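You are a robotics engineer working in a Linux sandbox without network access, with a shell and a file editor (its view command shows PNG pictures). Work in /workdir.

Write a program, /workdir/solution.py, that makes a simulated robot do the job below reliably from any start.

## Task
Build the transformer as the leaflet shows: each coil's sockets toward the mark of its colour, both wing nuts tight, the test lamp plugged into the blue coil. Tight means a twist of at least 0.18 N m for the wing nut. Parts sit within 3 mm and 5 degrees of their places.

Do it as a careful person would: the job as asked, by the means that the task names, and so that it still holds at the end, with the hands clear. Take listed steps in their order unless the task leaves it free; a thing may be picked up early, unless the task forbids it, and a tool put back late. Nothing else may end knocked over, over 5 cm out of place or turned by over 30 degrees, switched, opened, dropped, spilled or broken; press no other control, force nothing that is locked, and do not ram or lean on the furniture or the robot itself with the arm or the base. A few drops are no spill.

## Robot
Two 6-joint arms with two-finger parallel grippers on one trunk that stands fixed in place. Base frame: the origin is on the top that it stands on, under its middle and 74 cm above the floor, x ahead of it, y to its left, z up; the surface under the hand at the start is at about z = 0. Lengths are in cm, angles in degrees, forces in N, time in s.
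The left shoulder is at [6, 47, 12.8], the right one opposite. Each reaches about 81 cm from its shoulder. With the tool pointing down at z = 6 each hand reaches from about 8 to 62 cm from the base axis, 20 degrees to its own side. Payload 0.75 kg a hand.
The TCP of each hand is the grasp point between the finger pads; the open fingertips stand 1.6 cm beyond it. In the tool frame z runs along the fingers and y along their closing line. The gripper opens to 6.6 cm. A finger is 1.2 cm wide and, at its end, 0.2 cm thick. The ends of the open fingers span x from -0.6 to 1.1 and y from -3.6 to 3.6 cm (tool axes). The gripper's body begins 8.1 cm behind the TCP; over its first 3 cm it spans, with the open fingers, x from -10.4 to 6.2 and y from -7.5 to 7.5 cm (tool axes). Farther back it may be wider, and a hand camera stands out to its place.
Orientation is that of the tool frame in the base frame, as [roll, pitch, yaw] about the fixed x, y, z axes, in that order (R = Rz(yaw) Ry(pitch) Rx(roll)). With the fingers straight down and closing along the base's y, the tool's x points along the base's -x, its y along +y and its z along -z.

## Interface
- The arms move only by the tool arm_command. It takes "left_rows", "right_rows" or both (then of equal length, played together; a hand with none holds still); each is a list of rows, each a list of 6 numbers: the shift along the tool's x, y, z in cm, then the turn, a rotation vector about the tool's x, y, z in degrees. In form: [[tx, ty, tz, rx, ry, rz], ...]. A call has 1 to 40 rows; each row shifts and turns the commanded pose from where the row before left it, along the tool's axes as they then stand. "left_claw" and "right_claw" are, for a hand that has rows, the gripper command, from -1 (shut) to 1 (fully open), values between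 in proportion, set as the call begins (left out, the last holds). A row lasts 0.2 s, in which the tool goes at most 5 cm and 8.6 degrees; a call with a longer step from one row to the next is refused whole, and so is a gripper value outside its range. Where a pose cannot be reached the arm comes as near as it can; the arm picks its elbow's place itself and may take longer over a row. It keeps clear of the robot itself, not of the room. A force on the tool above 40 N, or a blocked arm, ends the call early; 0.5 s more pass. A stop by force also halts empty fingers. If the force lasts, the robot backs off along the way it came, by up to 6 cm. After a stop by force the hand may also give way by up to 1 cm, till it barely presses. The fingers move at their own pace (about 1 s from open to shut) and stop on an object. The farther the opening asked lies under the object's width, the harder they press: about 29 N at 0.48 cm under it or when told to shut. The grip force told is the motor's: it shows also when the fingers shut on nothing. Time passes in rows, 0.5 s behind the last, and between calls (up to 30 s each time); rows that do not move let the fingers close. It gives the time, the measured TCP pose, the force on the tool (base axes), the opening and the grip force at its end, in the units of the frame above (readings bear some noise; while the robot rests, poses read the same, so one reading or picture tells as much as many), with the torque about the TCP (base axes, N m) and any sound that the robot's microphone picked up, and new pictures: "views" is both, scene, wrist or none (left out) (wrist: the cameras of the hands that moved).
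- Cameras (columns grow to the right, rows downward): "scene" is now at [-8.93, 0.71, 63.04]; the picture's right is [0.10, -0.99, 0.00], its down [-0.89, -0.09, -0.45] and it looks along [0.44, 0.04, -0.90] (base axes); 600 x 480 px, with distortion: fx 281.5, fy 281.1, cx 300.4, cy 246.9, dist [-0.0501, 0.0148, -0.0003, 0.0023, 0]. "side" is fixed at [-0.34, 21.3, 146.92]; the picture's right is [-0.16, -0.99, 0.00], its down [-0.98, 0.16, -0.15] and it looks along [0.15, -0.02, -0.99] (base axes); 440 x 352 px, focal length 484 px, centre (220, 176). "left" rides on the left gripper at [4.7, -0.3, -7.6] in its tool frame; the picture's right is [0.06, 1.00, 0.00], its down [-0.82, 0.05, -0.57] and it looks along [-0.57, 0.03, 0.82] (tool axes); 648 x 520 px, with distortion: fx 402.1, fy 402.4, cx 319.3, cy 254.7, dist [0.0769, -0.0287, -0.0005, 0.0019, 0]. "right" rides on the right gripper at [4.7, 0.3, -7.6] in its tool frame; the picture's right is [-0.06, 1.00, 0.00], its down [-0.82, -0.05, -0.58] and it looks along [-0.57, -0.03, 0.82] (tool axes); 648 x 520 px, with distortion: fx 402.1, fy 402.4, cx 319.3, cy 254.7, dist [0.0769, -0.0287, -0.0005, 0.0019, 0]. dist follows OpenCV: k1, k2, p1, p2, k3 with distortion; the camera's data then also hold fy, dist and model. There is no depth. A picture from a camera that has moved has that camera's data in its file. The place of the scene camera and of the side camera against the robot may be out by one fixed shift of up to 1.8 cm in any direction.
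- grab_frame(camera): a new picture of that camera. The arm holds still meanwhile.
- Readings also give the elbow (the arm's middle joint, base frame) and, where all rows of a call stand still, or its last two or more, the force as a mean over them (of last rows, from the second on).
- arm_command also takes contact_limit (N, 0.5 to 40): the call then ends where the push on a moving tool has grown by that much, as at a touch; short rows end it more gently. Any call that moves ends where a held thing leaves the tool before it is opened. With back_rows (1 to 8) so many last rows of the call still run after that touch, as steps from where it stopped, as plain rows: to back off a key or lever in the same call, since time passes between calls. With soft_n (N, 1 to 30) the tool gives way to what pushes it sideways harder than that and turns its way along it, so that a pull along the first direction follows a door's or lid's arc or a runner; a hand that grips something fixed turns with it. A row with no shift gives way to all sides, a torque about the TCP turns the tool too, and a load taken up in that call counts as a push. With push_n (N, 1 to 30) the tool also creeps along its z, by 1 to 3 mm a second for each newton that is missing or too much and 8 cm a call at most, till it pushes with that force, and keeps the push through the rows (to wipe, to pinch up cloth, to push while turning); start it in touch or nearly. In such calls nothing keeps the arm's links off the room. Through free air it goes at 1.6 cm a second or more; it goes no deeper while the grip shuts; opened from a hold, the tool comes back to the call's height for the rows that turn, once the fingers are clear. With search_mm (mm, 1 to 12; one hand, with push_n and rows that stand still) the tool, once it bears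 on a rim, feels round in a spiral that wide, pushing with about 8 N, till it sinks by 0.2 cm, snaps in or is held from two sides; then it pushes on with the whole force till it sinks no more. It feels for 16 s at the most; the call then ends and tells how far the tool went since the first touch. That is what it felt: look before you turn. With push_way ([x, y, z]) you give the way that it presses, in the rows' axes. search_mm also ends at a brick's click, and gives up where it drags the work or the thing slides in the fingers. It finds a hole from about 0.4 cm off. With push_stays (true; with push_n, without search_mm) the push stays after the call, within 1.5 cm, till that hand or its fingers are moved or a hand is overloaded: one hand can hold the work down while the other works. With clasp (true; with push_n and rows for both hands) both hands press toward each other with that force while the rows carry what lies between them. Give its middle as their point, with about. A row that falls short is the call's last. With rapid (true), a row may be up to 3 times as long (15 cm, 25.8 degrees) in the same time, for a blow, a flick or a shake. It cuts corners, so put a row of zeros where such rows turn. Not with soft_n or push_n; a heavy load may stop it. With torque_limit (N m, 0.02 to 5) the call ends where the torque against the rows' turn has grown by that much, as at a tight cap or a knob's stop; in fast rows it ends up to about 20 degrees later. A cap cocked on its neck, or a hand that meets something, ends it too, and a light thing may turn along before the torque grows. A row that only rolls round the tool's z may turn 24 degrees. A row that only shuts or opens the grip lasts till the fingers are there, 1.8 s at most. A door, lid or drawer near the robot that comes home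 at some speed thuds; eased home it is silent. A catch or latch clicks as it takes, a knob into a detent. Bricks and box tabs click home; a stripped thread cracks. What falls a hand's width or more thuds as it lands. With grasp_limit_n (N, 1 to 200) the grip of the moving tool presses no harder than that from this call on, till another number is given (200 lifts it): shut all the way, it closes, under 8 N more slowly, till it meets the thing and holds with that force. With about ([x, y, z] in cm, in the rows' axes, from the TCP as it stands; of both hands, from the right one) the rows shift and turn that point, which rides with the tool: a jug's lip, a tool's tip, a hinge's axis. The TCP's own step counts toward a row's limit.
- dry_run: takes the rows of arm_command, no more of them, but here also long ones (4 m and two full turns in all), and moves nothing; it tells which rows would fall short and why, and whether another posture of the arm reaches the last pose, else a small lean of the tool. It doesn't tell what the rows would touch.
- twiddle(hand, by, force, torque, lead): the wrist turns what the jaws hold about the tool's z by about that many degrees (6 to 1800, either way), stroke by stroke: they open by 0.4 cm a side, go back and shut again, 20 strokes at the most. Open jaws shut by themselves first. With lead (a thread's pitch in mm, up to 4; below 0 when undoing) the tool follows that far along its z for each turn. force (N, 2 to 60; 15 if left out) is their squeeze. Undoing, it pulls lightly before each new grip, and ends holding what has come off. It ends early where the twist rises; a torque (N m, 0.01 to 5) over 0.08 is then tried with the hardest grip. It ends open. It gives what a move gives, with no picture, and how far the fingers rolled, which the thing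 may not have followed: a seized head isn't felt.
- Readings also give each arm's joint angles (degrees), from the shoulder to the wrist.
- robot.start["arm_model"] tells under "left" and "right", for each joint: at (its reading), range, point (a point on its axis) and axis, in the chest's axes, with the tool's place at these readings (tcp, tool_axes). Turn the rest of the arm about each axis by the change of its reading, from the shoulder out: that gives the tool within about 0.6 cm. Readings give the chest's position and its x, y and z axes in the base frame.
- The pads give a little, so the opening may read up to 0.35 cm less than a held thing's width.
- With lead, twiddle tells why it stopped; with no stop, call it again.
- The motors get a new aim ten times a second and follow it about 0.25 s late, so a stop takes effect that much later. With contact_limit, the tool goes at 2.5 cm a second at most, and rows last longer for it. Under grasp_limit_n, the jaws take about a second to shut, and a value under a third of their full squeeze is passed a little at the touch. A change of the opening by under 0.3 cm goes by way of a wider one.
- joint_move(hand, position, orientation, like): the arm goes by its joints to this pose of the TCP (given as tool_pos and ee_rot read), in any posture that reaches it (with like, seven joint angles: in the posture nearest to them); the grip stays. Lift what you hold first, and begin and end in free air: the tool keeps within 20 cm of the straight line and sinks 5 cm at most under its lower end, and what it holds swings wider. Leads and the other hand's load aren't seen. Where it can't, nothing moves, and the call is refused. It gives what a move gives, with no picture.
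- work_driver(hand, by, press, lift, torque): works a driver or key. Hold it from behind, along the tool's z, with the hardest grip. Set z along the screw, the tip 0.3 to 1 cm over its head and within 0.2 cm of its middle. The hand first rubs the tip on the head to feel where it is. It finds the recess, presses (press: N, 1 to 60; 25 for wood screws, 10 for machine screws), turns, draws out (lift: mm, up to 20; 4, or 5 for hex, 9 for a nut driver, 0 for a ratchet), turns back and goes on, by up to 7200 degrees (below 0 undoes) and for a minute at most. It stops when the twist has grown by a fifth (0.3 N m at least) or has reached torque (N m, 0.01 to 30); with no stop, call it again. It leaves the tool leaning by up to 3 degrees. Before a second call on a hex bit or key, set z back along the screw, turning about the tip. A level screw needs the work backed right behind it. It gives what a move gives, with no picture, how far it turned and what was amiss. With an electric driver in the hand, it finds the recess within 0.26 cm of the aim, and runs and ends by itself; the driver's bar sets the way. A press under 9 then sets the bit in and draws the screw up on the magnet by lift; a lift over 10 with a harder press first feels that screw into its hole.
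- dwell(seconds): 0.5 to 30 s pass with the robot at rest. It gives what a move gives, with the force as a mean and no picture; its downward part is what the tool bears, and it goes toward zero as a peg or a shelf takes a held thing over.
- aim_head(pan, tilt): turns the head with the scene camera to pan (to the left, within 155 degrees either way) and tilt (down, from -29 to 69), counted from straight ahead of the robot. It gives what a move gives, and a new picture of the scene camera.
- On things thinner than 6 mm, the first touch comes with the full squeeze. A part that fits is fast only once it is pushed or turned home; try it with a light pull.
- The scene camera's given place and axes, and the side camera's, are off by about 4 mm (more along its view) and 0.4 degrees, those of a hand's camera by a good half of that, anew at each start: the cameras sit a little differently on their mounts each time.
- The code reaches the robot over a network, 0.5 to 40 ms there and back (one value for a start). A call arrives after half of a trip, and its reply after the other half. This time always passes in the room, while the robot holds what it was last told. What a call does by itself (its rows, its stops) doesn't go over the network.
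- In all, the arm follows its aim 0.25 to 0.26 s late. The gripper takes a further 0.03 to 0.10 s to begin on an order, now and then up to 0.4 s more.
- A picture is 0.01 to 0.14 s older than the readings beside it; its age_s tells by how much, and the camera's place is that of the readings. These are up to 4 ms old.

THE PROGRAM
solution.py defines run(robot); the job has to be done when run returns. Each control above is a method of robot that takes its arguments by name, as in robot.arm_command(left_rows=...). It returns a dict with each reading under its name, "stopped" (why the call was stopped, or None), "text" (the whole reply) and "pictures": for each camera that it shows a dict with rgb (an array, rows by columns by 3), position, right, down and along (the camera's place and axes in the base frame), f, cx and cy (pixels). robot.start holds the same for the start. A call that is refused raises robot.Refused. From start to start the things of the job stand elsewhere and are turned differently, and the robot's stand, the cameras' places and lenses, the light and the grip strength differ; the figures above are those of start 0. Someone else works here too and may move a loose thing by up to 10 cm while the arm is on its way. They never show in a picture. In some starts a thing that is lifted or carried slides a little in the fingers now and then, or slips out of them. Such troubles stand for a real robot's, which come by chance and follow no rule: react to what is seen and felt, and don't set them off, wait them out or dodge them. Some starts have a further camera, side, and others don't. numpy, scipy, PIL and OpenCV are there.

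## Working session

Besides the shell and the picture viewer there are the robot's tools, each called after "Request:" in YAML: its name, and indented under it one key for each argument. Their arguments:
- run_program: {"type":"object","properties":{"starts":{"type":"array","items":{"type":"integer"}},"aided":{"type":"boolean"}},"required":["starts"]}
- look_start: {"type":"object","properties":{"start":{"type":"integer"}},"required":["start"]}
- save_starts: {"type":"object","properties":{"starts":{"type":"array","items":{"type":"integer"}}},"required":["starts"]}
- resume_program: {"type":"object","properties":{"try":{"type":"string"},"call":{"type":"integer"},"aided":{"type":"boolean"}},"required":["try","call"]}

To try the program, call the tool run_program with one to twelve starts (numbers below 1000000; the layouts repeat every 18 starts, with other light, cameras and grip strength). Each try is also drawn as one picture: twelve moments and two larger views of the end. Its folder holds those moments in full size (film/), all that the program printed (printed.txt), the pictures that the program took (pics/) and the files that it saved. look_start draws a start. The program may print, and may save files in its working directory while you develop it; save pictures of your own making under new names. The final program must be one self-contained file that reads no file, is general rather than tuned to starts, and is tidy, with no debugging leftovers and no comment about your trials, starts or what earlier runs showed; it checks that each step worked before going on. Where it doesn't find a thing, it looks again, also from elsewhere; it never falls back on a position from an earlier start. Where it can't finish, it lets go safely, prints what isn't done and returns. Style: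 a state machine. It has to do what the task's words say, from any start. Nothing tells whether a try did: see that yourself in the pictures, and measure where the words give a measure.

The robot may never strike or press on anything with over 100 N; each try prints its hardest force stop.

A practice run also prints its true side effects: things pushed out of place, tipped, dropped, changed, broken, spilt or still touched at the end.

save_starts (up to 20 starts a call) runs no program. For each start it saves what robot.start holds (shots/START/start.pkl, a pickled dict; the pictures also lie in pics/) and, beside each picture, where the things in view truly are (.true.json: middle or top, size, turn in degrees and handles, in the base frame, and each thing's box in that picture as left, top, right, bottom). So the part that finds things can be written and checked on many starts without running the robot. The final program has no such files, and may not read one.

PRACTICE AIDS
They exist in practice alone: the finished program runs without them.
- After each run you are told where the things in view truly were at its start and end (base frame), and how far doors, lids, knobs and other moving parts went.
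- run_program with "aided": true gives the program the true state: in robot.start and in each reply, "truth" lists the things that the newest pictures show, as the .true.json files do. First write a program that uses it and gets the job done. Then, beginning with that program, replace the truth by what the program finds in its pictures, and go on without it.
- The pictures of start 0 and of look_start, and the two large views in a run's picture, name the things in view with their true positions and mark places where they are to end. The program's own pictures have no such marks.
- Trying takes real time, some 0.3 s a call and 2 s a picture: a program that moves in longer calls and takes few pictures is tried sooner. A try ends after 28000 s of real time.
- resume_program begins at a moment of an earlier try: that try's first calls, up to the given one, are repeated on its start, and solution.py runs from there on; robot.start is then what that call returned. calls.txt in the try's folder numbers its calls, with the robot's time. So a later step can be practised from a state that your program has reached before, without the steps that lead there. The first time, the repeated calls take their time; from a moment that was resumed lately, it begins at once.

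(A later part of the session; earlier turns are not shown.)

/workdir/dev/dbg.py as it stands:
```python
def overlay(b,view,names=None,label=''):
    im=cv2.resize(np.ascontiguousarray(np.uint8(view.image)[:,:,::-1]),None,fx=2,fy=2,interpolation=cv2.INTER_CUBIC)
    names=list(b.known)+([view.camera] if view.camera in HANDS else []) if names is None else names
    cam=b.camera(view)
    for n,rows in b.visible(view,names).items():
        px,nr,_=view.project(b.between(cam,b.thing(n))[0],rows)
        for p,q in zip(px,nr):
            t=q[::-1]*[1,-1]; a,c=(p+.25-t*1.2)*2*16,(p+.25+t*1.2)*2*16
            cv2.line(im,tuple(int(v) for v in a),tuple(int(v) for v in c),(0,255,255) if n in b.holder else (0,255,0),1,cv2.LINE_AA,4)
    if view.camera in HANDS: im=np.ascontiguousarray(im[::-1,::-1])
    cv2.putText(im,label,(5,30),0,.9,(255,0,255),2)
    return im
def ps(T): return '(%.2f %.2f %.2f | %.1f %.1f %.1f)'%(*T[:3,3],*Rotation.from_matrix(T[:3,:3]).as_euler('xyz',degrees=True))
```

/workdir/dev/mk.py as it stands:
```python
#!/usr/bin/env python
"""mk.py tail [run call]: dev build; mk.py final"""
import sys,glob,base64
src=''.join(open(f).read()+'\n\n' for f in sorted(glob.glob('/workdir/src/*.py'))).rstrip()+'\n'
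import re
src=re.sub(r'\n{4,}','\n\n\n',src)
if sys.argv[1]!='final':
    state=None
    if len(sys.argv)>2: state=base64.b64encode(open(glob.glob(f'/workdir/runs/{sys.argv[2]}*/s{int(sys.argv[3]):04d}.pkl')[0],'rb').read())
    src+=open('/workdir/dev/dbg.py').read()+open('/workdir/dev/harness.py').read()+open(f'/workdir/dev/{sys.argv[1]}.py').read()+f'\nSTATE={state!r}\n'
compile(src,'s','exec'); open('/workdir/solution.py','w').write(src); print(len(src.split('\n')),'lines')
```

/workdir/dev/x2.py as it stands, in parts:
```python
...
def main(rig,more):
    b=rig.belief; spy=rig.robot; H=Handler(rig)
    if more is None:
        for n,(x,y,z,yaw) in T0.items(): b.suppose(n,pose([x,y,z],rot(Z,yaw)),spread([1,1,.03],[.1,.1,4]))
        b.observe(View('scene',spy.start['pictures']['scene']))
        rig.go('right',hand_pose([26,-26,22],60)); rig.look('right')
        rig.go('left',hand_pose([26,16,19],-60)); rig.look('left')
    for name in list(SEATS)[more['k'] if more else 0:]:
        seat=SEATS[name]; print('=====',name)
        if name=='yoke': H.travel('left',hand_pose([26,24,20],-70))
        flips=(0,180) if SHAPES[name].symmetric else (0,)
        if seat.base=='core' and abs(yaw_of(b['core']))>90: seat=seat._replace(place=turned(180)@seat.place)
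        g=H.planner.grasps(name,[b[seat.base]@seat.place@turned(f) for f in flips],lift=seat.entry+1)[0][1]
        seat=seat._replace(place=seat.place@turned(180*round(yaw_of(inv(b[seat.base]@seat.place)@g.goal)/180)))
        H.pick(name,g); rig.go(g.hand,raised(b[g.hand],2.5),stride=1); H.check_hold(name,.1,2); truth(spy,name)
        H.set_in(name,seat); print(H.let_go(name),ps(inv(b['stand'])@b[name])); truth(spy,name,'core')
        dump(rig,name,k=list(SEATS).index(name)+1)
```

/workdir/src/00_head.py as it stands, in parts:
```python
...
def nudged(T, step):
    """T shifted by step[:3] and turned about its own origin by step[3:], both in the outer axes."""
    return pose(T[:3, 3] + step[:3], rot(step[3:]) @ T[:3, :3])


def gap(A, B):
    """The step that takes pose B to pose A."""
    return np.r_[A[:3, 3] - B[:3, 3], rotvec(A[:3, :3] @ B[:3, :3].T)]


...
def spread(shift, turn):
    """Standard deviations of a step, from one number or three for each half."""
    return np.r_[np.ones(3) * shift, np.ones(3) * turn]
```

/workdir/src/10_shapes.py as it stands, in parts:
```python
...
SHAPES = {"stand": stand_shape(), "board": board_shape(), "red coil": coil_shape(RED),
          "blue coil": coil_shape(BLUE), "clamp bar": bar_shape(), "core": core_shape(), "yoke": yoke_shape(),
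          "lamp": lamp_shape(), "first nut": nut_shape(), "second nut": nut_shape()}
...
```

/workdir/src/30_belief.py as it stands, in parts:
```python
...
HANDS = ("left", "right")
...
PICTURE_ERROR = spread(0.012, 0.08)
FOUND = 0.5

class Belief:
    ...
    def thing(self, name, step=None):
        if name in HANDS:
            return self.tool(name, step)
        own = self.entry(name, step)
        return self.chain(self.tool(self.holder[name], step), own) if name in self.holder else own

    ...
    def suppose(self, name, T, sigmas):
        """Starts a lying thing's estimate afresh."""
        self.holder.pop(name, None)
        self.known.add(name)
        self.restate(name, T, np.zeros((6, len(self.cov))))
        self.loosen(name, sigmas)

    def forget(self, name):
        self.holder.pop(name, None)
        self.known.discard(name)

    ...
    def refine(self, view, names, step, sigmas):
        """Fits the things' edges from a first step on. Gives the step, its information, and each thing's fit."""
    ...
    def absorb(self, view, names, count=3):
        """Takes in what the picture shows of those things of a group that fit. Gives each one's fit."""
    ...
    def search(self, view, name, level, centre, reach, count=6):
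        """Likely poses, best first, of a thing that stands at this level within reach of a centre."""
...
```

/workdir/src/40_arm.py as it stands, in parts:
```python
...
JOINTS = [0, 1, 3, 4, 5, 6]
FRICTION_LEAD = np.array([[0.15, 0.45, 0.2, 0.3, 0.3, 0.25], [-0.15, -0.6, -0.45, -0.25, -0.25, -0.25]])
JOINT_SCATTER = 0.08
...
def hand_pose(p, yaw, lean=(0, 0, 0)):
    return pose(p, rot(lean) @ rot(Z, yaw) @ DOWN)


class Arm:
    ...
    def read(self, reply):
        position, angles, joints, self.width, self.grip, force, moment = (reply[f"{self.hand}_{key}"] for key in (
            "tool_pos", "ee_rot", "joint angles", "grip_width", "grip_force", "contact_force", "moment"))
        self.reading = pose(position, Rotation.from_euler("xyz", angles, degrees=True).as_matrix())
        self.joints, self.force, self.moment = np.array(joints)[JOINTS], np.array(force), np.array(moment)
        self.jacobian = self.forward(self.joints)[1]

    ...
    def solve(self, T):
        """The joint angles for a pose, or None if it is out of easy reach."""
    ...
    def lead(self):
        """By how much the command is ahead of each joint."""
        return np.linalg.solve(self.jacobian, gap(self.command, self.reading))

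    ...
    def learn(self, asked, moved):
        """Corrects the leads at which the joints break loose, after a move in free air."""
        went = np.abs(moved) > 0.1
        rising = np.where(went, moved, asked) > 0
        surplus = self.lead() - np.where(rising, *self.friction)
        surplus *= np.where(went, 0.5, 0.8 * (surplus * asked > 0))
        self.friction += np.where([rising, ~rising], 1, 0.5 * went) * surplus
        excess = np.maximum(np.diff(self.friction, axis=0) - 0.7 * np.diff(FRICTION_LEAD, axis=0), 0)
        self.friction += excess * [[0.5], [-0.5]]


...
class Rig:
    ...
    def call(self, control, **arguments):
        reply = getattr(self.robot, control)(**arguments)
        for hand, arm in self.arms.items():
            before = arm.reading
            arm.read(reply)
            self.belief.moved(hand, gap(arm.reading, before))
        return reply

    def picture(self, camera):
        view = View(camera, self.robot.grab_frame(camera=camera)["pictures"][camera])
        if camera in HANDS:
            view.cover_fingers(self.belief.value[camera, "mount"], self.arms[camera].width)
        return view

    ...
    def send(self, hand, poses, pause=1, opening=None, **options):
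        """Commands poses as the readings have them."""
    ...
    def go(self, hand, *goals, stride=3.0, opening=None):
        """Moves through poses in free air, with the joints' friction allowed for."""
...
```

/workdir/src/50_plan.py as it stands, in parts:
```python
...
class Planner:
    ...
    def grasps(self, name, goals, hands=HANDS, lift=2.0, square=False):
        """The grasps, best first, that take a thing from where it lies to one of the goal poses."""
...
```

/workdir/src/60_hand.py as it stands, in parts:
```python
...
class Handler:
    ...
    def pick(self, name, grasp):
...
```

```bash
cd /workdir; cut -c1-190 $(ls -d runs/* | tail -1)/printed.txt | sed 's/arm_com //; s/ M\[[^]]*\]//' | head -330
```

```text
  #0 look scene stand 0.72/334 board 0.81/127 red coil 0.72/176 blue coil 0.71/176 clamp bar 0.60/104 core 0.73/125 yoke 0.46/96 lamp 0.91/37 first nut 0.47/79 second nut 0.41/78
  #1 3s r p[26.1, -25.98, 22.16] F[3.8, 4.3, 2.2] w6.59 g0  
  #2 look right stand 0.76/203 board 0.77/65 red coil 0.70/120 blue coil 0.84/121 clamp bar 0.67/81 core 0.78/111 yoke 0.70/81 first nut 0.80/75 second nut 0.81/72
  #3 6s l p[26.01, 15.97, 19.07] F[4.6, -7.0, 1.8] w6.59 g0  
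  #4 look left stand 0.75/209 board 0.83/53 red coil 0.95/5 blue coil 0.94/139 clamp bar 0.85/88 core 0.79/88 yoke 0.81/96 second nut 0.65/26
===== core
  #5 11s l p[35.5, 15.44, 11.93] F[-4.7, 4.5, -0.8] w6.59 g0  
  #6 look left stand 0.71/12 board 0.65/18 red coil 0.79/60 blue coil 0.85/65 core 0.87/100
  #7 13s l p[35.31, 15.39, 7.47] F[0.3, -0.6, 2.7] w3.60 g0  
  #8 look left board 0.33/5 red coil 0.74/18 blue coil 0.80/60 core 0.83/76
  #9 14s l p[35.39, 15.44, 6.85] F[1.7, -2.3, 1.6] w3.60 g0  
  #10 16s l p[35.38, 15.48, 6.84] F[1.5, -2.2, 2.5] w1.97 g30  
  #11 17s l p[35.12, 15.67, 8.46] F[1.1, -0.9, -11.1] w1.97 g30  
  #12 look left blue coil 0.84/37 core 0.89/57 | core (-0.05 -3.71 5.70 | 180.0 -0.9 -0.0)
   TRUE iron core [35.3, 19.7, 6.2] -90.0 1 [2.6, 9.8]
  #13 24s l p[26.14, 1.34, 12.36] F[0.4, -0.8, -3.1] w1.97 g30  
  #14 look left stand 0.79/61 board 0.81/7 blue coil 0.75/35 core 0.71/58 | core (-0.04 -3.70 5.74 | 180.0 -0.6 -0.1)
  #15 25s l p[26.16, 1.55, 11.05] F[0.5, 0.2, -2.9] w1.97 g30  
  #16 26s l p[26.24, 1.47, 10.94] F[1.3, -2.9, -3.4] w1.97 g30  
  #17 look left stand 0.80/50 board 0.79/7 blue coil 0.75/24 core 0.64/57 | core (-0.04 -3.70 5.76 | 179.9 -0.5 -0.1)
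  #18 28s l p[26.23, 1.48, 10.93] F[3.4, -4.6, -5.6] w1.97 g30  
  #19 28s l p[26.28, 1.39, 10.94] F[2.4, -6.4, -4.8] w1.97 g30  
  #20 29s l p[26.22, 1.51, 10.95] F[2.2, -4.5, -6.3] w1.97 g31  
  #21 30s l p[26.16, 1.35, 10.96] F[2.2, -4.7, -5.7] w1.97 g30  
  #22 31s l p[26.39, 1.54, 10.99] F[2.1, -6.5, -5.4] w1.97 g30  
  #23 32s l p[26.09, 1.51, 11.01] F[-1.7, 3.5, -8.4] w1.97 g30  
     hover (0.13 -0.12 2.20 | -0.4 -0.6 0.4) [0.06 0.06 0.06 0.23 0.23 0.2 ]
  #24 33s l p[26.31, 1.35, 10.57] F[0.1, -0.7, -2.3] w1.97 g30  
     level (-0.12 0.05 1.78 | -0.2 -0.1 0.1)
  #25 34s l p[26.24, 1.34, 10.1] F[-0.1, 1.1, -3.5] w1.97 g30  
     level (-0.01 0.02 1.28 | -0.6 -0.3 -0.1)
  #26 35s l p[26.21, 1.38, 9.37] F[0.3, -2.5, -2.6] w1.97 g30  
     level (0.03 0.00 0.57 | -0.4 -0.3 -0.2)
  #27 36s l p[26.24, 1.33, 8.76] F[-0.5, 2.5, 0.3] w1.97 g30  
     level (-0.04 0.09 -0.02 | -0.0 -0.1 0.1)
  #28 look left stand 0.80/46 board 0.80/7 blue coil 0.85/10 core 0.74/46 | core (-0.04 -3.70 5.77 | 180.0 -0.4 -0.0)
     end (-0.02 0.09 0.06 | 0.3 -0.3 0.1)
  #29 38s l p[26.24, 1.32, 8.76] F[-0.4, 1.3, 0.1] w2.67 g0  
  #30 40s l p[26.23, 1.26, 14.61] F[-0.1, -1.5, -4.3] w2.67 g0  
  #31 41s l p[26.25, 1.21, 14.79] F[2.1, -6.0, -0.4] w6.57 g0  
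  #32 look left stand 0.76/73 board 0.82/20 blue coil 0.82/45 core 0.71/93
True (0.02 -0.07 -0.05 | -0.1 -0.1 -179.6)
   TRUE iron core [26.6, -2.1, 6.4] 90.0 0 [2.8, 10.0]
== STATE 32 core
===== red coil
  #33 45s l p[25.55, 22.54, 10.51] F[4.3, -5.0, 1.5] w6.57 g0  
  #34 look left stand 0.78/207 board 0.82/36 blue coil 0.90/151 core 0.71/28 red coil 0.12/129
cpu 5.29157474
Traceback (most recent call last):
  File "solution.py", line 1197, in run
    try: main(rig, more)
         ~~~~^^^^^^^^^^^
  File "solution.py", line 1216, in main
    H.pick(name,g); rig.go(g.hand,raised(b[g.hand],2.5),stride=1); H.check_hold(name,.1,2); truth(spy,name)
    ~~~~~~^^^^^^^^
  File "solution.py", line 1065, in pick
    raise Trouble(f"the {name} isn't where it was")
<run_path>.Trouble: the red coil isn't where it was
```

```bash
cd /workdir; cat > dev/x3.py <<'E'
def main(rig,more):
    h='left'; arm=rig.arms[h]; spy=rig.robot
    G=hand_pose([26,5,17],-90)
    rig.go('right',hand_pose([26,-26,22],60))
    r=rig.call('joint_move',hand=h,position=G[:3,3].tolist(),orientation=Rotation.from_matrix(G[:3,:3]).as_euler('xyz',degrees=True).tolist()); arm.command=G
    print('L',arm.lead())
    def st(dq,tag=''):
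        old=arm.reading
        rig.send(h,[nudged(arm.command,arm.jacobian@dq)])
        print('S',tag,np.array(dq),'mv',np.linalg.solve(arm.jacobian,gap(arm.reading,old)),'lead',arm.lead())
    E=np.eye(6)
    for j,d,n in((4,.12,9),(3,.12,9),(0,.06,9),(1,.25,8),(2,.2,7)):
        for w in [1]*(n//2+2)+[-1]*(n+2)+[1]*(n//2): st(E[j]*d*w,'j%d'%(j+1))
E
python dev/mk.py x3
```

```text
1215 lines
```

Request:
run_program:
  starts: [2]
  aided: true

```text
start 2: the program ran to its end; ended at 98 s after 102 calls; force stops 0; side effects: none; picture: runs/009_start2/film.png
truly, at the start (base frame, cm): iron core middle [35.6, 19.5, 4.6], turned -90.0 degrees; red coil middle [24.5, 22.8, 3.1], turned -82.0 degrees; blue coil middle [24.8, 14.1, 3.1], turned -96.0 degrees; iron yoke middle [38.4, -27.5, 2.0], turned -4.0 degrees; clamp bar middle [29.8, -22.5, 2.2], turned -90.0 degrees; wing nut middle [20.9, -16.0, 2.0], turned -160.0 degrees; wing nut middle [23.3, -21.2, 2.0], turned -160.0 degrees; test lamp middle [22.1, -27.5, 3.8], turned -90.0 degrees; core stand middle [25.3, -2.0, 7.2], turned -90.0 degrees; grey work board middle [30.6, -2.0, 1.3], turned -90.0 degrees; red patch lead middle [37.0, 38.0, 0.2]; red banana plug middle [22.0, 36.0, 0.6], turned 94.0 degrees; knurled nut middle [21.9, -44.5, 1.7], turned 180.0 degrees; red banana plug middle [22.0, 40.0, 0.6], turned 117.0 degrees; transformer leaflet middle [60.6, 36.5, 13.3], turned -90.0 degrees; yellow banana plug middle [22.0, 42.4, 0.6], turned -95.0 degrees
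truly, at the end (base frame, cm): iron core middle [35.6, 19.5, 4.6], turned -90.0 degrees; red coil middle [24.5, 22.8, 3.1], turned -82.0 degrees; blue coil middle [24.8, 14.1, 3.1], turned -96.0 degrees; iron yoke middle [38.4, -27.5, 2.0], turned -4.0 degrees; clamp bar middle [29.8, -22.5, 2.2], turned -90.0 degrees; wing nut middle [20.9, -16.0, 2.0], turned -160.0 degrees; wing nut middle [23.3, -21.2, 2.0], turned -160.0 degrees; test lamp middle [22.1, -27.5, 3.8], turned -90.0 degrees; core stand middle [25.3, -2.0, 7.2], turned -90.0 degrees; grey work board middle [30.6, -2.0, 1.3], turned -90.0 degrees; knurled nut middle [21.9, -44.5, 1.7], turned 180.0 degrees; red banana plug middle [22.0, 36.0, 0.6], turned 94.0 degrees; class computer middle [34.1, -54.0, 3.7], turned 0.0 degrees; repair board middle [40.1, -50.5, 0.5], turned 0.0 degrees; red patch lead middle [37.0, 38.0, 0.2]; red banana plug middle [22.0, 40.0, 0.6], turned 117.0 degrees
3, -0.5] M[-0.1, -0.06, 0.0] w6.59 g0  
S j3 [-0.  -0.  -0.2 -0.  -0.  -0. ] mv [-0.02 -0.01  0.02 -0.   -0.01 -0.02] lead [-0.01 -0.97 -0.15 -0.08 -0.17 -0.17]
  #92 89s arm_com l p[25.91, 5.31, 15.73] F[-0.6, 2.2, -1.5] M[-0.06, 0.01, -0.03] w6.59 g0  
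S j3 [-0.  -0.  -0.2 -0.  -0.  -0. ] mv [-0.  0.  0.  0.  0. -0.] lead [-0.01 -0.97 -0.35 -0.08 -0.17 -0.17]
  #93 90s arm_com l p[25.94, 5.29, 15.8] F[-3.0, 4.8, -2.2] M[-0.19, -0.09, -0.02] w6.59 g0  
S j3 [-0.  -0.  -0.2 -0.  -0.  -0. ] mv [ 0.02  0.02 -0.17 -0.09  0.1   0.02] lead [-0.03 -0.98 -0.39  0.01 -0.27 -0.19]
  #94 91s arm_com l p[25.99, 5.16, 15.84] F[-1.4, 2.7, -3.5] M[-0.13, -0.04, 0.01] w6.59 g0  
S j3 [-0.  -0.  -0.2 -0.  -0.  -0. ] mv [-0.02 -0.01 -0.07  0.08 -0.33 -0.03] lead [-0.01 -0.97 -0.52 -0.07  0.05 -0.16]
  #95 92s arm_com l p[26.0, 5.15, 15.92] F[-2.5, 5.9, -2.3] M[-0.16, -0.06, -0.02] w6.59 g0  
S j3 [-0.  -0.  -0.2 -0.  -0.  -0. ] mv [-0.01  0.02 -0.18 -0.    0.16 -0.01] lead [-0.   -0.98 -0.55 -0.07 -0.11 -0.16]
  #96 93s arm_com l p[26.1, 4.97, 16.08] F[-1.5, 1.5, -0.2] M[-0.15, -0.04, 0.01] w6.59 g0  
S j3 [-0.  -0.  -0.2 -0.  -0.  -0. ] mv [-0.01 -0.09 -0.18 -0.02 -0.41 -0.01] lead [ 0.01 -0.88 -0.58 -0.05  0.29 -0.14]
  #97 94s arm_com l p[26.09, 4.98, 16.16] F[-2.3, 4.4, -3.0] M[-0.15, -0.02, 0.02] w6.59 g0  
S j3 [-0.  -0.  -0.2 -0.  -0.  -0. ] mv [ 0.04  0.1  -0.3  -0.08  0.39  0.05] lead [-0.04 -0.97 -0.48  0.03 -0.09 -0.19]
  #98 95s arm_com l p[26.13, 4.9, 16.46] F[-0.8, 0.4, -0.2] M[0.09, 0.08, 0.0] w6.59 g0  
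S j3 [-0.  -0.  -0.2 -0.  -0.  -0. ] mv [-0.02 -0.08 -0.45  0.04  0.22 -0.02] lead [-0.02 -0.87 -0.26 -0.   -0.3  -0.17]
  #99 96s arm_com l p[26.14, 4.88, 16.47] F[-2.6, 7.1, -2.9] M[-0.1, -0.04, -0.02] w6.59 g0  
S j3 [-0.  -0.  -0.2 -0.  -0.  -0. ] mv [-0.    0.05 -0.09 -0.    0.05 -0.  ] lead [-0.02 -0.92 -0.37 -0.   -0.35 -0.17]
  #100 96s arm_com l p[26.15, 4.85, 16.47] F[1.2, -2.7, 1.4] M[0.15, 0.11, 0.0] w6.59 g0  
S j3 [0.  0.  0.2 0.  0.  0. ] mv [-0.01 -0.   -0.    0.04 -0.09 -0.02] lead [-0.   -0.92 -0.16 -0.05 -0.26 -0.15]
  #101 97s arm_com l p[26.17, 4.83, 16.39] F[1.6, -4.0, 3.6] M[0.14, 0.09, 0.03] w6.59 g0  
S j3 [0.  0.  0.2 0.  0.  0. ] mv [-0.01  0.07  0.05 -0.   -0.11 -0.01] lead [ 0.01 -0.99 -0.   -0.05 -0.15 -0.14]
  #102 98s arm_com l p[26.12, 4.93, 16.11] F[3.3, -6.2, 1.8] M[0.13, 0.09, -0.02] w6.59 g0  
S j3 [0.  0.  0.2 0.  0.  0. ] mv [ 0.   -0.03  0.58  0.01 -0.33  0.  ] lead [ 0.01 -0.97 -0.38 -0.05  0.18 -0.14]
cpu 0.88708362
```

```bash
cd /workdir; grep -E "^[SL] |joint_m" $(ls -d runs/* | tail -1)/printed.txt | sed -E 's/\[[^]]*\] mv/mv/'
```

```text
  #2 4s joint_m l p[26.04, 5.01, 15.5] F[5.1, -9.9, 1.1] M[0.14, 0.09, 0.01] w6.59 g0  
L [ 0.09 -1.73 -0.18 -0.09 -0.   -0.22]
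S j5 mv [ 0.03 -0.05  0.06 -0.09 -0.05 -0.06] lead [ 0.05 -1.68 -0.25  0.    0.17 -0.16]
S j5 mv [ 0.07 -0.05  0.14  0.   -0.09  0.07] lead [-0.01 -1.63 -0.38 -0.    0.37 -0.22]
S j5 mv [ 0.03 -0.02 -0.04 -0.04  0.59 -0.06] lead [-0.04 -1.61 -0.36  0.03 -0.08 -0.16]
S j5 mv [-0.04 -0.04  0.02  0.09  0.06 -0.05] lead [ 0.01 -1.57 -0.38 -0.06 -0.02 -0.11]
S j5 mv [-0.   -0.   -0.03 -0.    0.04  0.  ] lead [ 0.01 -1.57 -0.35 -0.06  0.06 -0.11]
S j5 mv [-0.01 -0.02  0.01 -0.    0.01 -0.01] lead [ 0.01 -1.55 -0.37 -0.06  0.18 -0.1 ]
S j5 mv [ 0.05  0.03 -0.03 -0.09 -0.04  0.06] lead [-0.04 -1.58 -0.34  0.03  0.1  -0.16]
S j5 mv [-0.   -0.   -0.03 -0.    0.04  0.  ] lead [-0.04 -1.57 -0.32  0.03 -0.05 -0.16]
S j5 mv [-0.01 -0.02  0.01 -0.    0.01 -0.01] lead [-0.04 -1.55 -0.33  0.03 -0.18 -0.16]
S j5 mv [-0.03 -0.02  0.01  0.08 -0.17 -0.04] lead [-0.   -1.52 -0.34 -0.05 -0.13 -0.12]
S j5 mv [ 0.04 -0.03  0.03 -0.09 -0.04  0.04] lead [-0.04 -1.49 -0.37  0.04 -0.21 -0.16]
S j5 mv [ 0.01  0.01 -0.1   0.    0.08  0.01] lead [-0.05 -1.5  -0.27  0.04 -0.42 -0.17]
S j5 mv [-0.03 -0.06  0.06  0.04 -0.09 -0.03] lead [-0.02 -1.44 -0.34 -0.01 -0.45 -0.13]
S j5 mv [ 0.02  0.01 -0.06 -0.05 -0.08  0.02] lead [-0.04 -1.45 -0.28  0.04 -0.49 -0.16]
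S j5 mv [-0.03 -0.03  0.05  0.04 -0.33  0.06] lead [-0.01 -1.41 -0.32  0.   -0.29 -0.22]
S j5 mv [ 0.01  0.02 -0.05  0.    0.03  0.01] lead [-0.02 -1.43 -0.27  0.   -0.44 -0.23]
S j5 mv [ 0.01 -0.    0.   -0.01 -0.22  0.  ] lead [-0.02 -1.43 -0.27  0.01 -0.34 -0.23]
S j5 mv [ 0.01  0.02 -0.05  0.    0.03  0.01] lead [-0.03 -1.44 -0.22  0.01 -0.25 -0.24]
S j5 mv [-0.03 -0.07  0.09 -0.01 -0.24 -0.03] lead [-0.   -1.37 -0.31  0.01  0.11 -0.21]
S j5 mv [ 0.03 -0.03 -0.01  0.01  0.26  0.03] lead [-0.03 -1.34 -0.31  0.01 -0.03 -0.24]
S j5 mv [ 0.01  0.02 -0.06  0.    0.05  0.01] lead [-0.03 -1.36 -0.24  0.01  0.05 -0.24]
S j4 mv [ 0.   0.  -0.  -0.   0.  -0.1] lead [-0.04 -1.35 -0.25  0.13  0.05 -0.14]
S j4 mv [-0.01 -0.02  0.01 -0.    0.01 -0.01] lead [-0.03 -1.33 -0.26  0.25  0.04 -0.14]
S j4 mv [ 0.01 -0.04  0.08  0.14 -0.09  0.1 ] lead [-0.04 -1.29 -0.35  0.23  0.13 -0.23]
S j4 mv [-0.  0.  0.  0.  0. -0.] lead [-0.04 -1.29 -0.35  0.35  0.13 -0.23]
S j4 mv [-0.02 -0.06  0.06  0.54  0.03 -0.05] lead [-0.02 -1.23 -0.4  -0.07  0.1  -0.17]
S j4 mv [-0.   -0.   -0.02 -0.    0.02  0.  ] lead [-0.02 -1.23 -0.39  0.05  0.08 -0.16]
S j4 mv [-0.   -0.   -0.02 -0.    0.02  0.  ] lead [-0.02 -1.23 -0.37 -0.07  0.06 -0.17]
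S j4 mv [-0.01  0.01 -0.03 -0.    0.02 -0.01] lead [-0.01 -1.24 -0.34 -0.18  0.04 -0.16]
S j4 mv [-0.03 -0.   -0.02 -0.    0.02 -0.03] lead [ 0.02 -1.23 -0.33 -0.3   0.02 -0.13]
S j4 mv [ 0.01 -0.01 -0.01 -0.36 -0.15  0.03] lead [ 0.01 -1.22 -0.32 -0.06  0.17 -0.17]
S j4 mv [-0.01 -0.02  0.05 -0.   -0.03 -0.01] lead [ 0.01 -1.2  -0.36 -0.18  0.2  -0.17]
S j4 mv [-0.01 -0.02  0.03 -0.   -0.01 -0.01] lead [ 0.02 -1.18 -0.4  -0.3   0.21 -0.16]
S j4 mv [-0.07 -0.01  0.02 -0.   -0.01 -0.07] lead [ 0.09 -1.17 -0.42 -0.41  0.22 -0.1 ]
S j4 mv [-0.01 -0.01  0.02 -0.54 -0.04 -0.08] lead [ 0.1  -1.16 -0.43  0.01  0.26 -0.03]
S j4 mv [ 0.04  0.04 -0.08 -0.08  0.22  0.04] lead [ 0.06 -1.19 -0.36 -0.03  0.04 -0.07]
S j4 mv [-0.02 -0.07  0.09  0.04 -0.11 -0.02] lead [ 0.08 -1.12 -0.45 -0.19  0.15 -0.05]
S j4 mv [-0.01 -0.02  0.03 -0.   -0.01 -0.01] lead [ 0.09 -1.1  -0.48 -0.31  0.16 -0.05]
S j4 mv [ 0.01 -0.01  0.01  0.   -0.01  0.01] lead [ 0.07 -1.1  -0.49 -0.19  0.17 -0.06]
S j4 mv [ 0.   -0.   -0.02  0.    0.02 -0.  ] lead [ 0.07 -1.09 -0.48 -0.07  0.15 -0.06]
S j4 mv [-0.  0.  0.  0.  0. -0.] lead [ 0.07 -1.09 -0.48  0.05  0.15 -0.05]
S j4 mv [ 0.01  0.02 -0.05  0.    0.03  0.01] lead [ 0.07 -1.11 -0.43  0.17  0.12 -0.06]
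S j1 mv [-0.  0.  0.  0.  0. -0.] lead [ 0.13 -1.11 -0.43  0.17  0.12 -0.06]
S j1 mv [ 0.19  0.03 -0.07  0.    0.04  0.18] lead [ 0.01 -1.14 -0.37  0.16  0.08 -0.24]
S j1 mv [ 0.   -0.   -0.02  0.    0.02 -0.  ] lead [ 0.07 -1.14 -0.35  0.16  0.07 -0.24]
S j1 mv [ 0.01 -0.01 -0.    0.    0.01  0.01] lead [ 0.11 -1.13 -0.35  0.16  0.05 -0.25]
S j1 mv [ 0.06  0.02 -0.05 -0.    0.03 -0.14] lead [ 0.11 -1.15 -0.3   0.17  0.02 -0.12]
S j1 mv [ 0.11 -0.05  0.04  0.    0.01  0.01] lead [ 0.06 -1.1  -0.34  0.17  0.01 -0.13]
S j1 mv [ 0.01  0.02 -0.05  0.    0.03  0.01] lead [-0.   -1.12 -0.29  0.17 -0.02 -0.13]
S j1 mv [ 0.   -0.   -0.02  0.    0.02 -0.  ] lead [-0.06 -1.12 -0.27  0.17 -0.04 -0.13]
S j1 mv [-0.02 -0.07  0.09  0.04 -0.11 -0.02] lead [-0.11 -1.05 -0.36  0.12  0.07 -0.11]
S j1 mv [-0.  0.  0.  0.  0. -0.] lead [-0.17 -1.05 -0.36  0.12  0.07 -0.11]
S j1 mv [ 0.   -0.   -0.02  0.    0.02 -0.  ] lead [-0.23 -1.04 -0.34  0.12  0.06 -0.11]
S j1 mv [-0.01 -0.02  0.03 -0.   -0.01 -0.01] lead [-0.28 -1.03 -0.37  0.12  0.07 -0.1 ]
S j1 mv [-0.13 -0.03  0.07 -0.   -0.04 -0.13] lead [-0.21 -0.99 -0.44  0.12  0.1   0.03]
S j1 mv [-0.01 -0.02  0.03 -0.   -0.01 -0.01] lead [-0.26 -0.97 -0.47  0.12  0.12  0.03]
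S j1 mv [-0.07  0.1  -0.11 -0.04  0.11  0.13] lead [-0.25 -1.07 -0.36  0.16  0.01 -0.1 ]
S j1 mv [-0.01 -0.02  0.03 -0.   -0.01 -0.01] lead [-0.31 -1.05 -0.39  0.16  0.02 -0.09]
S j1 mv [-0.07 -0.01  0.    0.    0.01  0.03] lead [-0.3  -1.04 -0.4   0.16  0.01 -0.12]
S j1 mv [ 0.   -0.   -0.02  0.    0.02 -0.  ] lead [-0.24 -1.03 -0.38  0.16 -0.01 -0.12]
S j1 mv [-0.02 -0.07  0.09  0.04 -0.11 -0.02] lead [-0.16 -0.96 -0.47  0.12  0.1  -0.1 ]
S j1 mv [ 0.   -0.   -0.02  0.    0.02 -0.  ] lead [-0.1  -0.96 -0.46  0.12  0.08 -0.1 ]
S j1 mv [ 0.01  0.02 -0.05  0.    0.03  0.01] lead [-0.04 -0.98 -0.41  0.12  0.06 -0.11]
S j2 mv [-0.01  0.03 -0.06  0.18  0.12  0.08] lead [-0.04 -0.75 -0.35 -0.06 -0.06 -0.19]
S j2 mv [-0.02 -0.05  0.1  -0.01 -0.27 -0.02] lead [-0.02 -0.45 -0.44 -0.06  0.2  -0.17]
S j2 mv [-0.01  0.02 -0.02  0.05  0.13 -0.02] lead [-0.   -0.23 -0.43 -0.1   0.08 -0.15]
S j2 mv [ 0.03  0.65 -0.2  -0.03  0.53 -0.05] lead [-0.04 -0.64 -0.22 -0.08 -0.45 -0.1 ]
S j2 mv [ 0.    0.07 -0.04  0.   -0.03  0.  ] lead [-0.04 -0.46 -0.18 -0.08 -0.42 -0.1 ]
S j2 mv [ 0.03  0.11  0.06 -0.05 -0.3   0.03] lead [-0.07 -0.32 -0.24 -0.03 -0.12 -0.13]
S j2 mv [-0.02  0.05 -0.06  0.05  0.14 -0.02] lead [-0.05 -0.62 -0.18 -0.08 -0.26 -0.11]
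S j2 mv [ 0.   -0.02  0.06 -0.   -0.27 -0.  ] lead [-0.05 -0.85 -0.24 -0.07  0.   -0.11]
S j2 mv [ 0.   -0.05  0.08  0.   -0.03  0.  ] lead [-0.05 -1.05 -0.31 -0.07  0.03 -0.11]
S j2 mv [ 0.02 -0.01  0.   -0.04  0.1   0.03] lead [-0.08 -1.29 -0.32 -0.03 -0.07 -0.14]
S j2 mv [-0.03  0.05 -0.11  0.05 -0.04  0.07] lead [-0.05 -1.6  -0.2  -0.08 -0.04 -0.21]
S j2 mv [-0.01 -0.02 -0.   -0.    0.02 -0.01] lead [-0.04 -1.82 -0.21 -0.08 -0.06 -0.2 ]
S j2 mv [-0.   -0.13  0.07 -0.    0.06 -0.  ] lead [-0.04 -1.94 -0.28 -0.08 -0.11 -0.2 ]
S j2 mv [-0.01 -0.52 -0.09 -0.02 -0.06 -0.01] lead [-0.03 -1.62 -0.26 -0.06 -0.04 -0.19]
S j2 mv [-0.01 -0.02 -0.   -0.    0.03 -0.01] lead [-0.03 -1.85 -0.26 -0.06 -0.06 -0.18]
S j2 mv [ 0.03 -0.09  0.14 -0.04  0.04  0.03] lead [-0.06 -2.01 -0.41 -0.02 -0.09 -0.21]
S j2 mv [-0.01  0.02 -0.09 -0.    0.07 -0.01] lead [-0.05 -1.78 -0.31 -0.02 -0.16 -0.21]
S j2 mv [-0.02 -0.05 -0.04  0.04 -0.23 -0.02] lead [-0.04 -1.48 -0.27 -0.06  0.06 -0.19]
S j2 mv [ 0.01 -0.05  0.06 -0.04  0.08  0.02] lead [-0.05 -1.18 -0.33 -0.01 -0.02 -0.2 ]
S j2 mv [-0.    0.05 -0.08 -0.    0.03 -0.  ] lead [-0.05 -0.98 -0.26 -0.01 -0.05 -0.2 ]
S j3 mv [-0.01 -0.01  0.21  0.04 -0.29 -0.01] lead [-0.04 -0.97 -0.26 -0.06  0.24 -0.19]
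S j3 mv [-0.01  0.03 -0.05  0.01  0.47 -0.  ] lead [-0.04 -0.99 -0.02 -0.07 -0.23 -0.19]
S j3 mv [-0.01 -0.02  0.05 -0.   -0.03 -0.01] lead [-0.03 -0.98  0.14 -0.07 -0.2  -0.18]
S j3 mv [-0.01 -0.03  0.4   0.   -0.14 -0.01] lead [-0.02 -0.95 -0.06 -0.07 -0.06 -0.18]
S j3 mv [0.01 0.03 0.08 0.01 0.12 0.01] lead [-0.03 -0.98  0.07 -0.08 -0.18 -0.19]
S j3 mv [-0.02 -0.01  0.02 -0.   -0.01 -0.02] lead [-0.01 -0.97 -0.15 -0.08 -0.17 -0.17]
S j3 mv [-0.  0.  0.  0.  0. -0.] lead [-0.01 -0.97 -0.35 -0.08 -0.17 -0.17]
S j3 mv [ 0.02  0.02 -0.17 -0.09  0.1   0.02] lead [-0.03 -0.98 -0.39  0.01 -0.27 -0.19]
S j3 mv [-0.02 -0.01 -0.07  0.08 -0.33 -0.03] lead [-0.01 -0.97 -0.52 -0.07  0.05 -0.16]
S j3 mv [-0.01  0.02 -0.18 -0.    0.16 -0.01] lead [-0.   -0.98 -0.55 -0.07 -0.11 -0.16]
S j3 mv [-0.01 -0.09 -0.18 -0.02 -0.41 -0.01] lead [ 0.01 -0.88 -0.58 -0.05  0.29 -0.14]
S j3 mv [ 0.04  0.1  -0.3  -0.08  0.39  0.05] lead [-0.04 -0.97 -0.48  0.03 -0.09 -0.19]
S j3 mv [-0.02 -0.08 -0.45  0.04  0.22 -0.02] lead [-0.02 -0.87 -0.26 -0.   -0.3  -0.17]
S j3 mv [-0.    0.05 -0.09 -0.    0.05 -0.  ] lead [-0.02 -0.92 -0.37 -0.   -0.35 -0.17]
S j3 mv [-0.01 -0.   -0.    0.04 -0.09 -0.02] lead [-0.   -0.92 -0.16 -0.05 -0.26 -0.15]
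S j3 mv [-0.01  0.07  0.05 -0.   -0.11 -0.01] lead [ 0.01 -0.99 -0.   -0.05 -0.15 -0.14]
S j3 mv [ 0.   -0.03  0.58  0.01 -0.33  0.  ] lead [ 0.01 -0.97 -0.38 -0.05  0.18 -0.14]
```

```bash
cd /workdir; python - <<'E'
p='/workdir/src/40_arm.py'; s=open(p).read()
s=s.replace("FRICTION_LEAD = np.array([[0.15, 0.45, 0.2, 0.3, 0.3, 0.25], [-0.15, -0.6, -0.45, -0.25, -0.25, -0.25]])",
"FRICTION_LEAD = np.array([[0.09, 0.45, 0.2, 0.1, 0.1, 0.12], [-0.09, -0.7, -0.4, -0.1, -0.1, -0.12]])\nLOADED = np.array([0, 1, 1, 0, 0, 0])")
s=s.replace('''        surplus *= np.where(went, 0.5, 0.8 * (surplus * asked > 0))
        self.friction += np.where([rising, ~rising], 1, 0.5 * went) * surplus
''','''        surplus *= np.where(went, 1, 1.5 * (surplus * asked > 0)) * (0.3 + 0.2 * LOADED)
        self.friction += np.where([rising, ~rising], 1, np.where(LOADED, 0.5 * went, 1)) * surplus
''')
open(p,'w').write(s)
p='/workdir/src/30_belief.py'; s=open(p).read()
s+='''
    def discover(self, view, name, level, centre, reach):
        """Looks for a thing that isn't known. Keeps it and tells so if it is found."""
        shape, rated = SHAPES[name], []
        for score, T in self.search(view, name, level, centre, reach):
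            self.suppose(name, T, FRESH)
            step, _, fits = self.refine(view, [name], self.still, (5, 4, 3, 2, 1.5, 1, 1) if view.camera in HANDS else (2, 1.5, 1, 1))
            fit, weight = fits.get(name, (0, 0))
            rated.append((score + fit, fit, self.thing(name, step)[0]))
            print("     cand", name, "%.2f %.2f %d" % (score, fit, weight), ps(rated[-1][2]))
        _, fit, T = max(rated, key=lambda item: item[0], default=(0, 0, None))
        if fit >= FOUND:
            self.suppose(name, T, spread([1, 1, 0.02], [0.1, 0.1, 4]))
            if self.absorb(view, [name], 0).get(name, (0, 0))[0] >= FOUND:
                return True
        self.forget(name)
        return False
'''
s=s.replace("FOUND = 0.5","FRESH = spread([0.4, 0.4, 0.02], [0.1, 0.1, 4])\nFOUND = 0.5")
open(p,'w').write(s)
p='/workdir/dev/x2.py'; s=open(p).read()
s=s.replace('''        H.pick(name,g); rig.go''','''        try: H.pick(name,g)
        except Trouble as e:
            print(e); old=b[name]; b.forget(name); v=rig.picture(g.hand); print(b.discover(v,name,old[2,3],old[:2,3],(11,11)))
            g=H.planner.grasps(name,[g.goal],lift=seat.entry+1)[0][1]; H.pick(name,g)
        rig.go''')
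s=s.replace("    if more is None:","    if more: rig.arms['left'].friction=rig.arms['left'].friction.mean(0)+FRICTION_LEAD-FRICTION_LEAD.mean(0); rig.arms['right'].friction=FRICTION_LEAD.copy()\n    if more is None:")
open(p,'w').write(s)
E
python dev/mk.py x2 008 32
cat > dev/p.sh <<'E'
#!/bin/bash
d=$(ls -d /workdir/runs/${1:-*}* | tail -1); echo $d
cut -c1-200 $d/printed.txt | sed 's/arm_com //; s/ M\[[^]]*\]//; s/ w[0-9.]* g[0-9]*  $//'
E
chmod +x dev/p.sh
```

```text
1246 lines
```

Request:
resume_program:
  try: "008_start2"
  call: 32
  aided: true

```text
start 2: the program ran to its end; ended at 189 s after 124 calls; force stops 0; side effects: none; picture: runs/010_start2/film.png
truly, at the start (base frame, cm): iron core middle [35.6, 19.5, 4.6], turned -90.0 degrees; red coil middle [24.5, 22.8, 3.1], turned -82.0 degrees; blue coil middle [24.8, 14.1, 3.1], turned -96.0 degrees; iron yoke middle [38.4, -27.5, 2.0], turned -4.0 degrees; clamp bar middle [29.8, -22.5, 2.2], turned -90.0 degrees; wing nut middle [20.9, -16.0, 2.0], turned -160.0 degrees; wing nut middle [23.3, -21.2, 2.0], turned -160.0 degrees; test lamp middle [22.1, -27.5, 3.8], turned -90.0 degrees; core stand middle [25.3, -2.0, 7.2], turned -90.0 degrees; grey work board middle [30.6, -2.0, 1.3], turned -90.0 degrees; red patch lead middle [37.0, 38.0, 0.2]; red banana plug middle [22.0, 36.0, 0.6], turned 94.0 degrees; knurled nut middle [21.9, -44.5, 1.7], turned 180.0 degrees; red banana plug middle [22.0, 40.0, 0.6], turned 117.0 degrees; transformer leaflet middle [60.6, 36.5, 13.3], turned -90.0 degrees; yellow banana plug middle [22.0, 42.4, 0.6], turned -95.0 degrees
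truly, at the end (base frame, cm): iron core middle [26.6, -2.1, 6.4], turned 90.0 degrees; red coil middle [25.3, 1.6, 6.9], turned -88.0 degrees; blue coil middle [25.3, -5.8, 6.9], turned -89.0 degrees; iron yoke middle [26.6, -2.0, 10.4], turned 90.0 degrees; clamp bar middle [26.5, -2.1, 11.8], turned 90.0 degrees; wing nut middle [20.9, -16.0, 2.0], turned -160.0 degrees; wing nut middle [23.3, -21.2, 2.0], turned -160.0 degrees; test lamp middle [22.1, -27.5, 3.8], turned -90.0 degrees; core stand middle [25.4, -2.0, 7.2], turned -90.0 degrees; grey work board middle [30.6, -2.0, 1.3], turned -90.0 degrees; red banana plug middle [22.0, 36.0, 0.6], turned 94.0 degrees; red banana plug middle [22.0, 40.0, 0.6], turned 117.0 degrees; red patch lead middle [37.0, 38.0, 0.2]; yellow banana plug middle [22.0, 42.4, 0.6], turned -95.0 degrees; yellow banana plug middle [22.0, 46.4, 0.6], turned 91.0 degrees; yellow patch lead middle [37.0, 44.4, 0.2]
44 blue coil 0.88/49 clamp bar 0.96/59 | clamp bar (-0.14 -0.02 1.82 | 179.0 -0.1 89.7)
  #139 173s arm_com r p[27.18, -2.64, 15.66] F[1.5, 2.3, 3.3] M[-0.1, 0.14, 0.01] w1.90 g30  
  #140 174s arm_com r p[27.18, -2.61, 15.32] F[-3.2, -5.2, -2.3] M[0.07, -0.07, -0.02] w1.90 g30  
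  #141 175s arm_com r p[27.11, -2.6, 15.53] F[2.9, 4.3, -1.3] M[-0.18, -0.02, -0.01] w1.90 g30  
  #142 176s arm_com r p[27.09, -2.51, 15.47] F[5.8, 12.0, 1.0] M[-0.15, 0.0, -0.01] w1.90 g30  
  #143 look right stand 0.83/38 board 0.76/22 red coil 0.75/30 blue coil 0.91/50 clamp bar 0.96/59 | clamp bar (-0.15 -0.02 1.83 | 178.9 -0.1 89.8)
  #144 177s arm_com r p[27.13, -2.55, 15.44] F[5.7, 8.7, -0.1] M[0.01, 0.06, 0.02] w1.90 g30  
  #145 178s arm_com r p[27.12, -2.58, 15.42] F[5.3, 10.4, 1.5] M[-0.16, -0.02, 0.03] w1.90 g30  
  #146 179s arm_com r p[27.11, -2.59, 15.42] F[4.4, 10.4, 0.8] M[-0.1, -0.04, 0.04] w1.90 g30  
     hover (-0.02 0.03 2.23 | 0.2 -0.3 -0.1) [0.04 0.07 0.05 0.33 1.27 0.15]
  #147 180s arm_com r p[27.1, -2.56, 15.01] F[4.7, 10.3, 0.4] M[-0.14, -0.02, -0.02] w1.90 g30  
     level (-0.01 -0.01 1.82 | 0.0 -0.3 -0.1)
  #148 181s arm_com r p[27.12, -2.55, 14.61] F[3.9, 9.5, 1.7] M[-0.14, -0.01, -0.01] w1.90 g30  
     level (-0.03 -0.02 1.42 | 0.0 -0.3 -0.1)
  #149 182s arm_com r p[27.07, -2.54, 14.06] F[4.5, 9.9, 1.2] M[-0.14, 0.02, -0.03] w1.90 g30  
     level (0.02 -0.04 0.88 | -0.1 -0.3 -0.1)
  #150 182s arm_com r p[27.05, -2.57, 13.53] F[4.7, 10.6, 1.5] M[-0.08, 0.05, 0.03] w1.90 g30  
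     level (0.03 -0.01 0.35 | -0.2 -0.3 -0.0)
  #151 183s arm_com r p[27.0, -2.56, 13.1] F[2.9, 3.1, 9.5] M[-0.26, 0.02, 0.03] w1.90 g30  
     level (0.08 -0.02 -0.08 | -0.3 -0.2 0.0)
  #152 look right stand 0.77/47 board 0.65/21 red coil 0.84/19 blue coil 0.87/52 yoke 0.80/14 clamp bar 0.74/53 | clamp bar (-0.14 -0.02 1.84 | 178.5 -0.2 89.8)
     end (0.07 -0.03 -0.11 | -0.7 -0.1 0.0)
  #153 185s arm_com r p[26.97, -2.65, 12.84] F[-1.5, -3.4, 0.4] M[0.14, -0.09, -0.01] w2.60 g0  
  #154 187s arm_com r p[26.97, -2.74, 18.05] F[-5.1, -10.1, -3.8] M[0.13, -0.09, 0.0] w2.60 g0  
  #155 189s arm_com r p[26.97, -2.73, 18.05] F[-3.0, -7.8, -4.1] M[0.08, -0.11, -0.02] w6.59 g0  
  #156 look right stand 0.87/63 board 0.73/54 red coil 0.86/111 blue coil 0.90/52 yoke 0.73/20 clamp bar 0.71/61
True (-0.05 -0.01 8.38 | -1.1 -0.0 180.0)
   TRUE iron core [26.6, -2.1, 6.4] 90.0 0 [2.8, 10.0]
   TRUE clamp bar [26.5, -2.1, 11.8] 90.0 0 [11.4, 12.2]
== STATE 156 clamp bar
cpu 15.490191257
```

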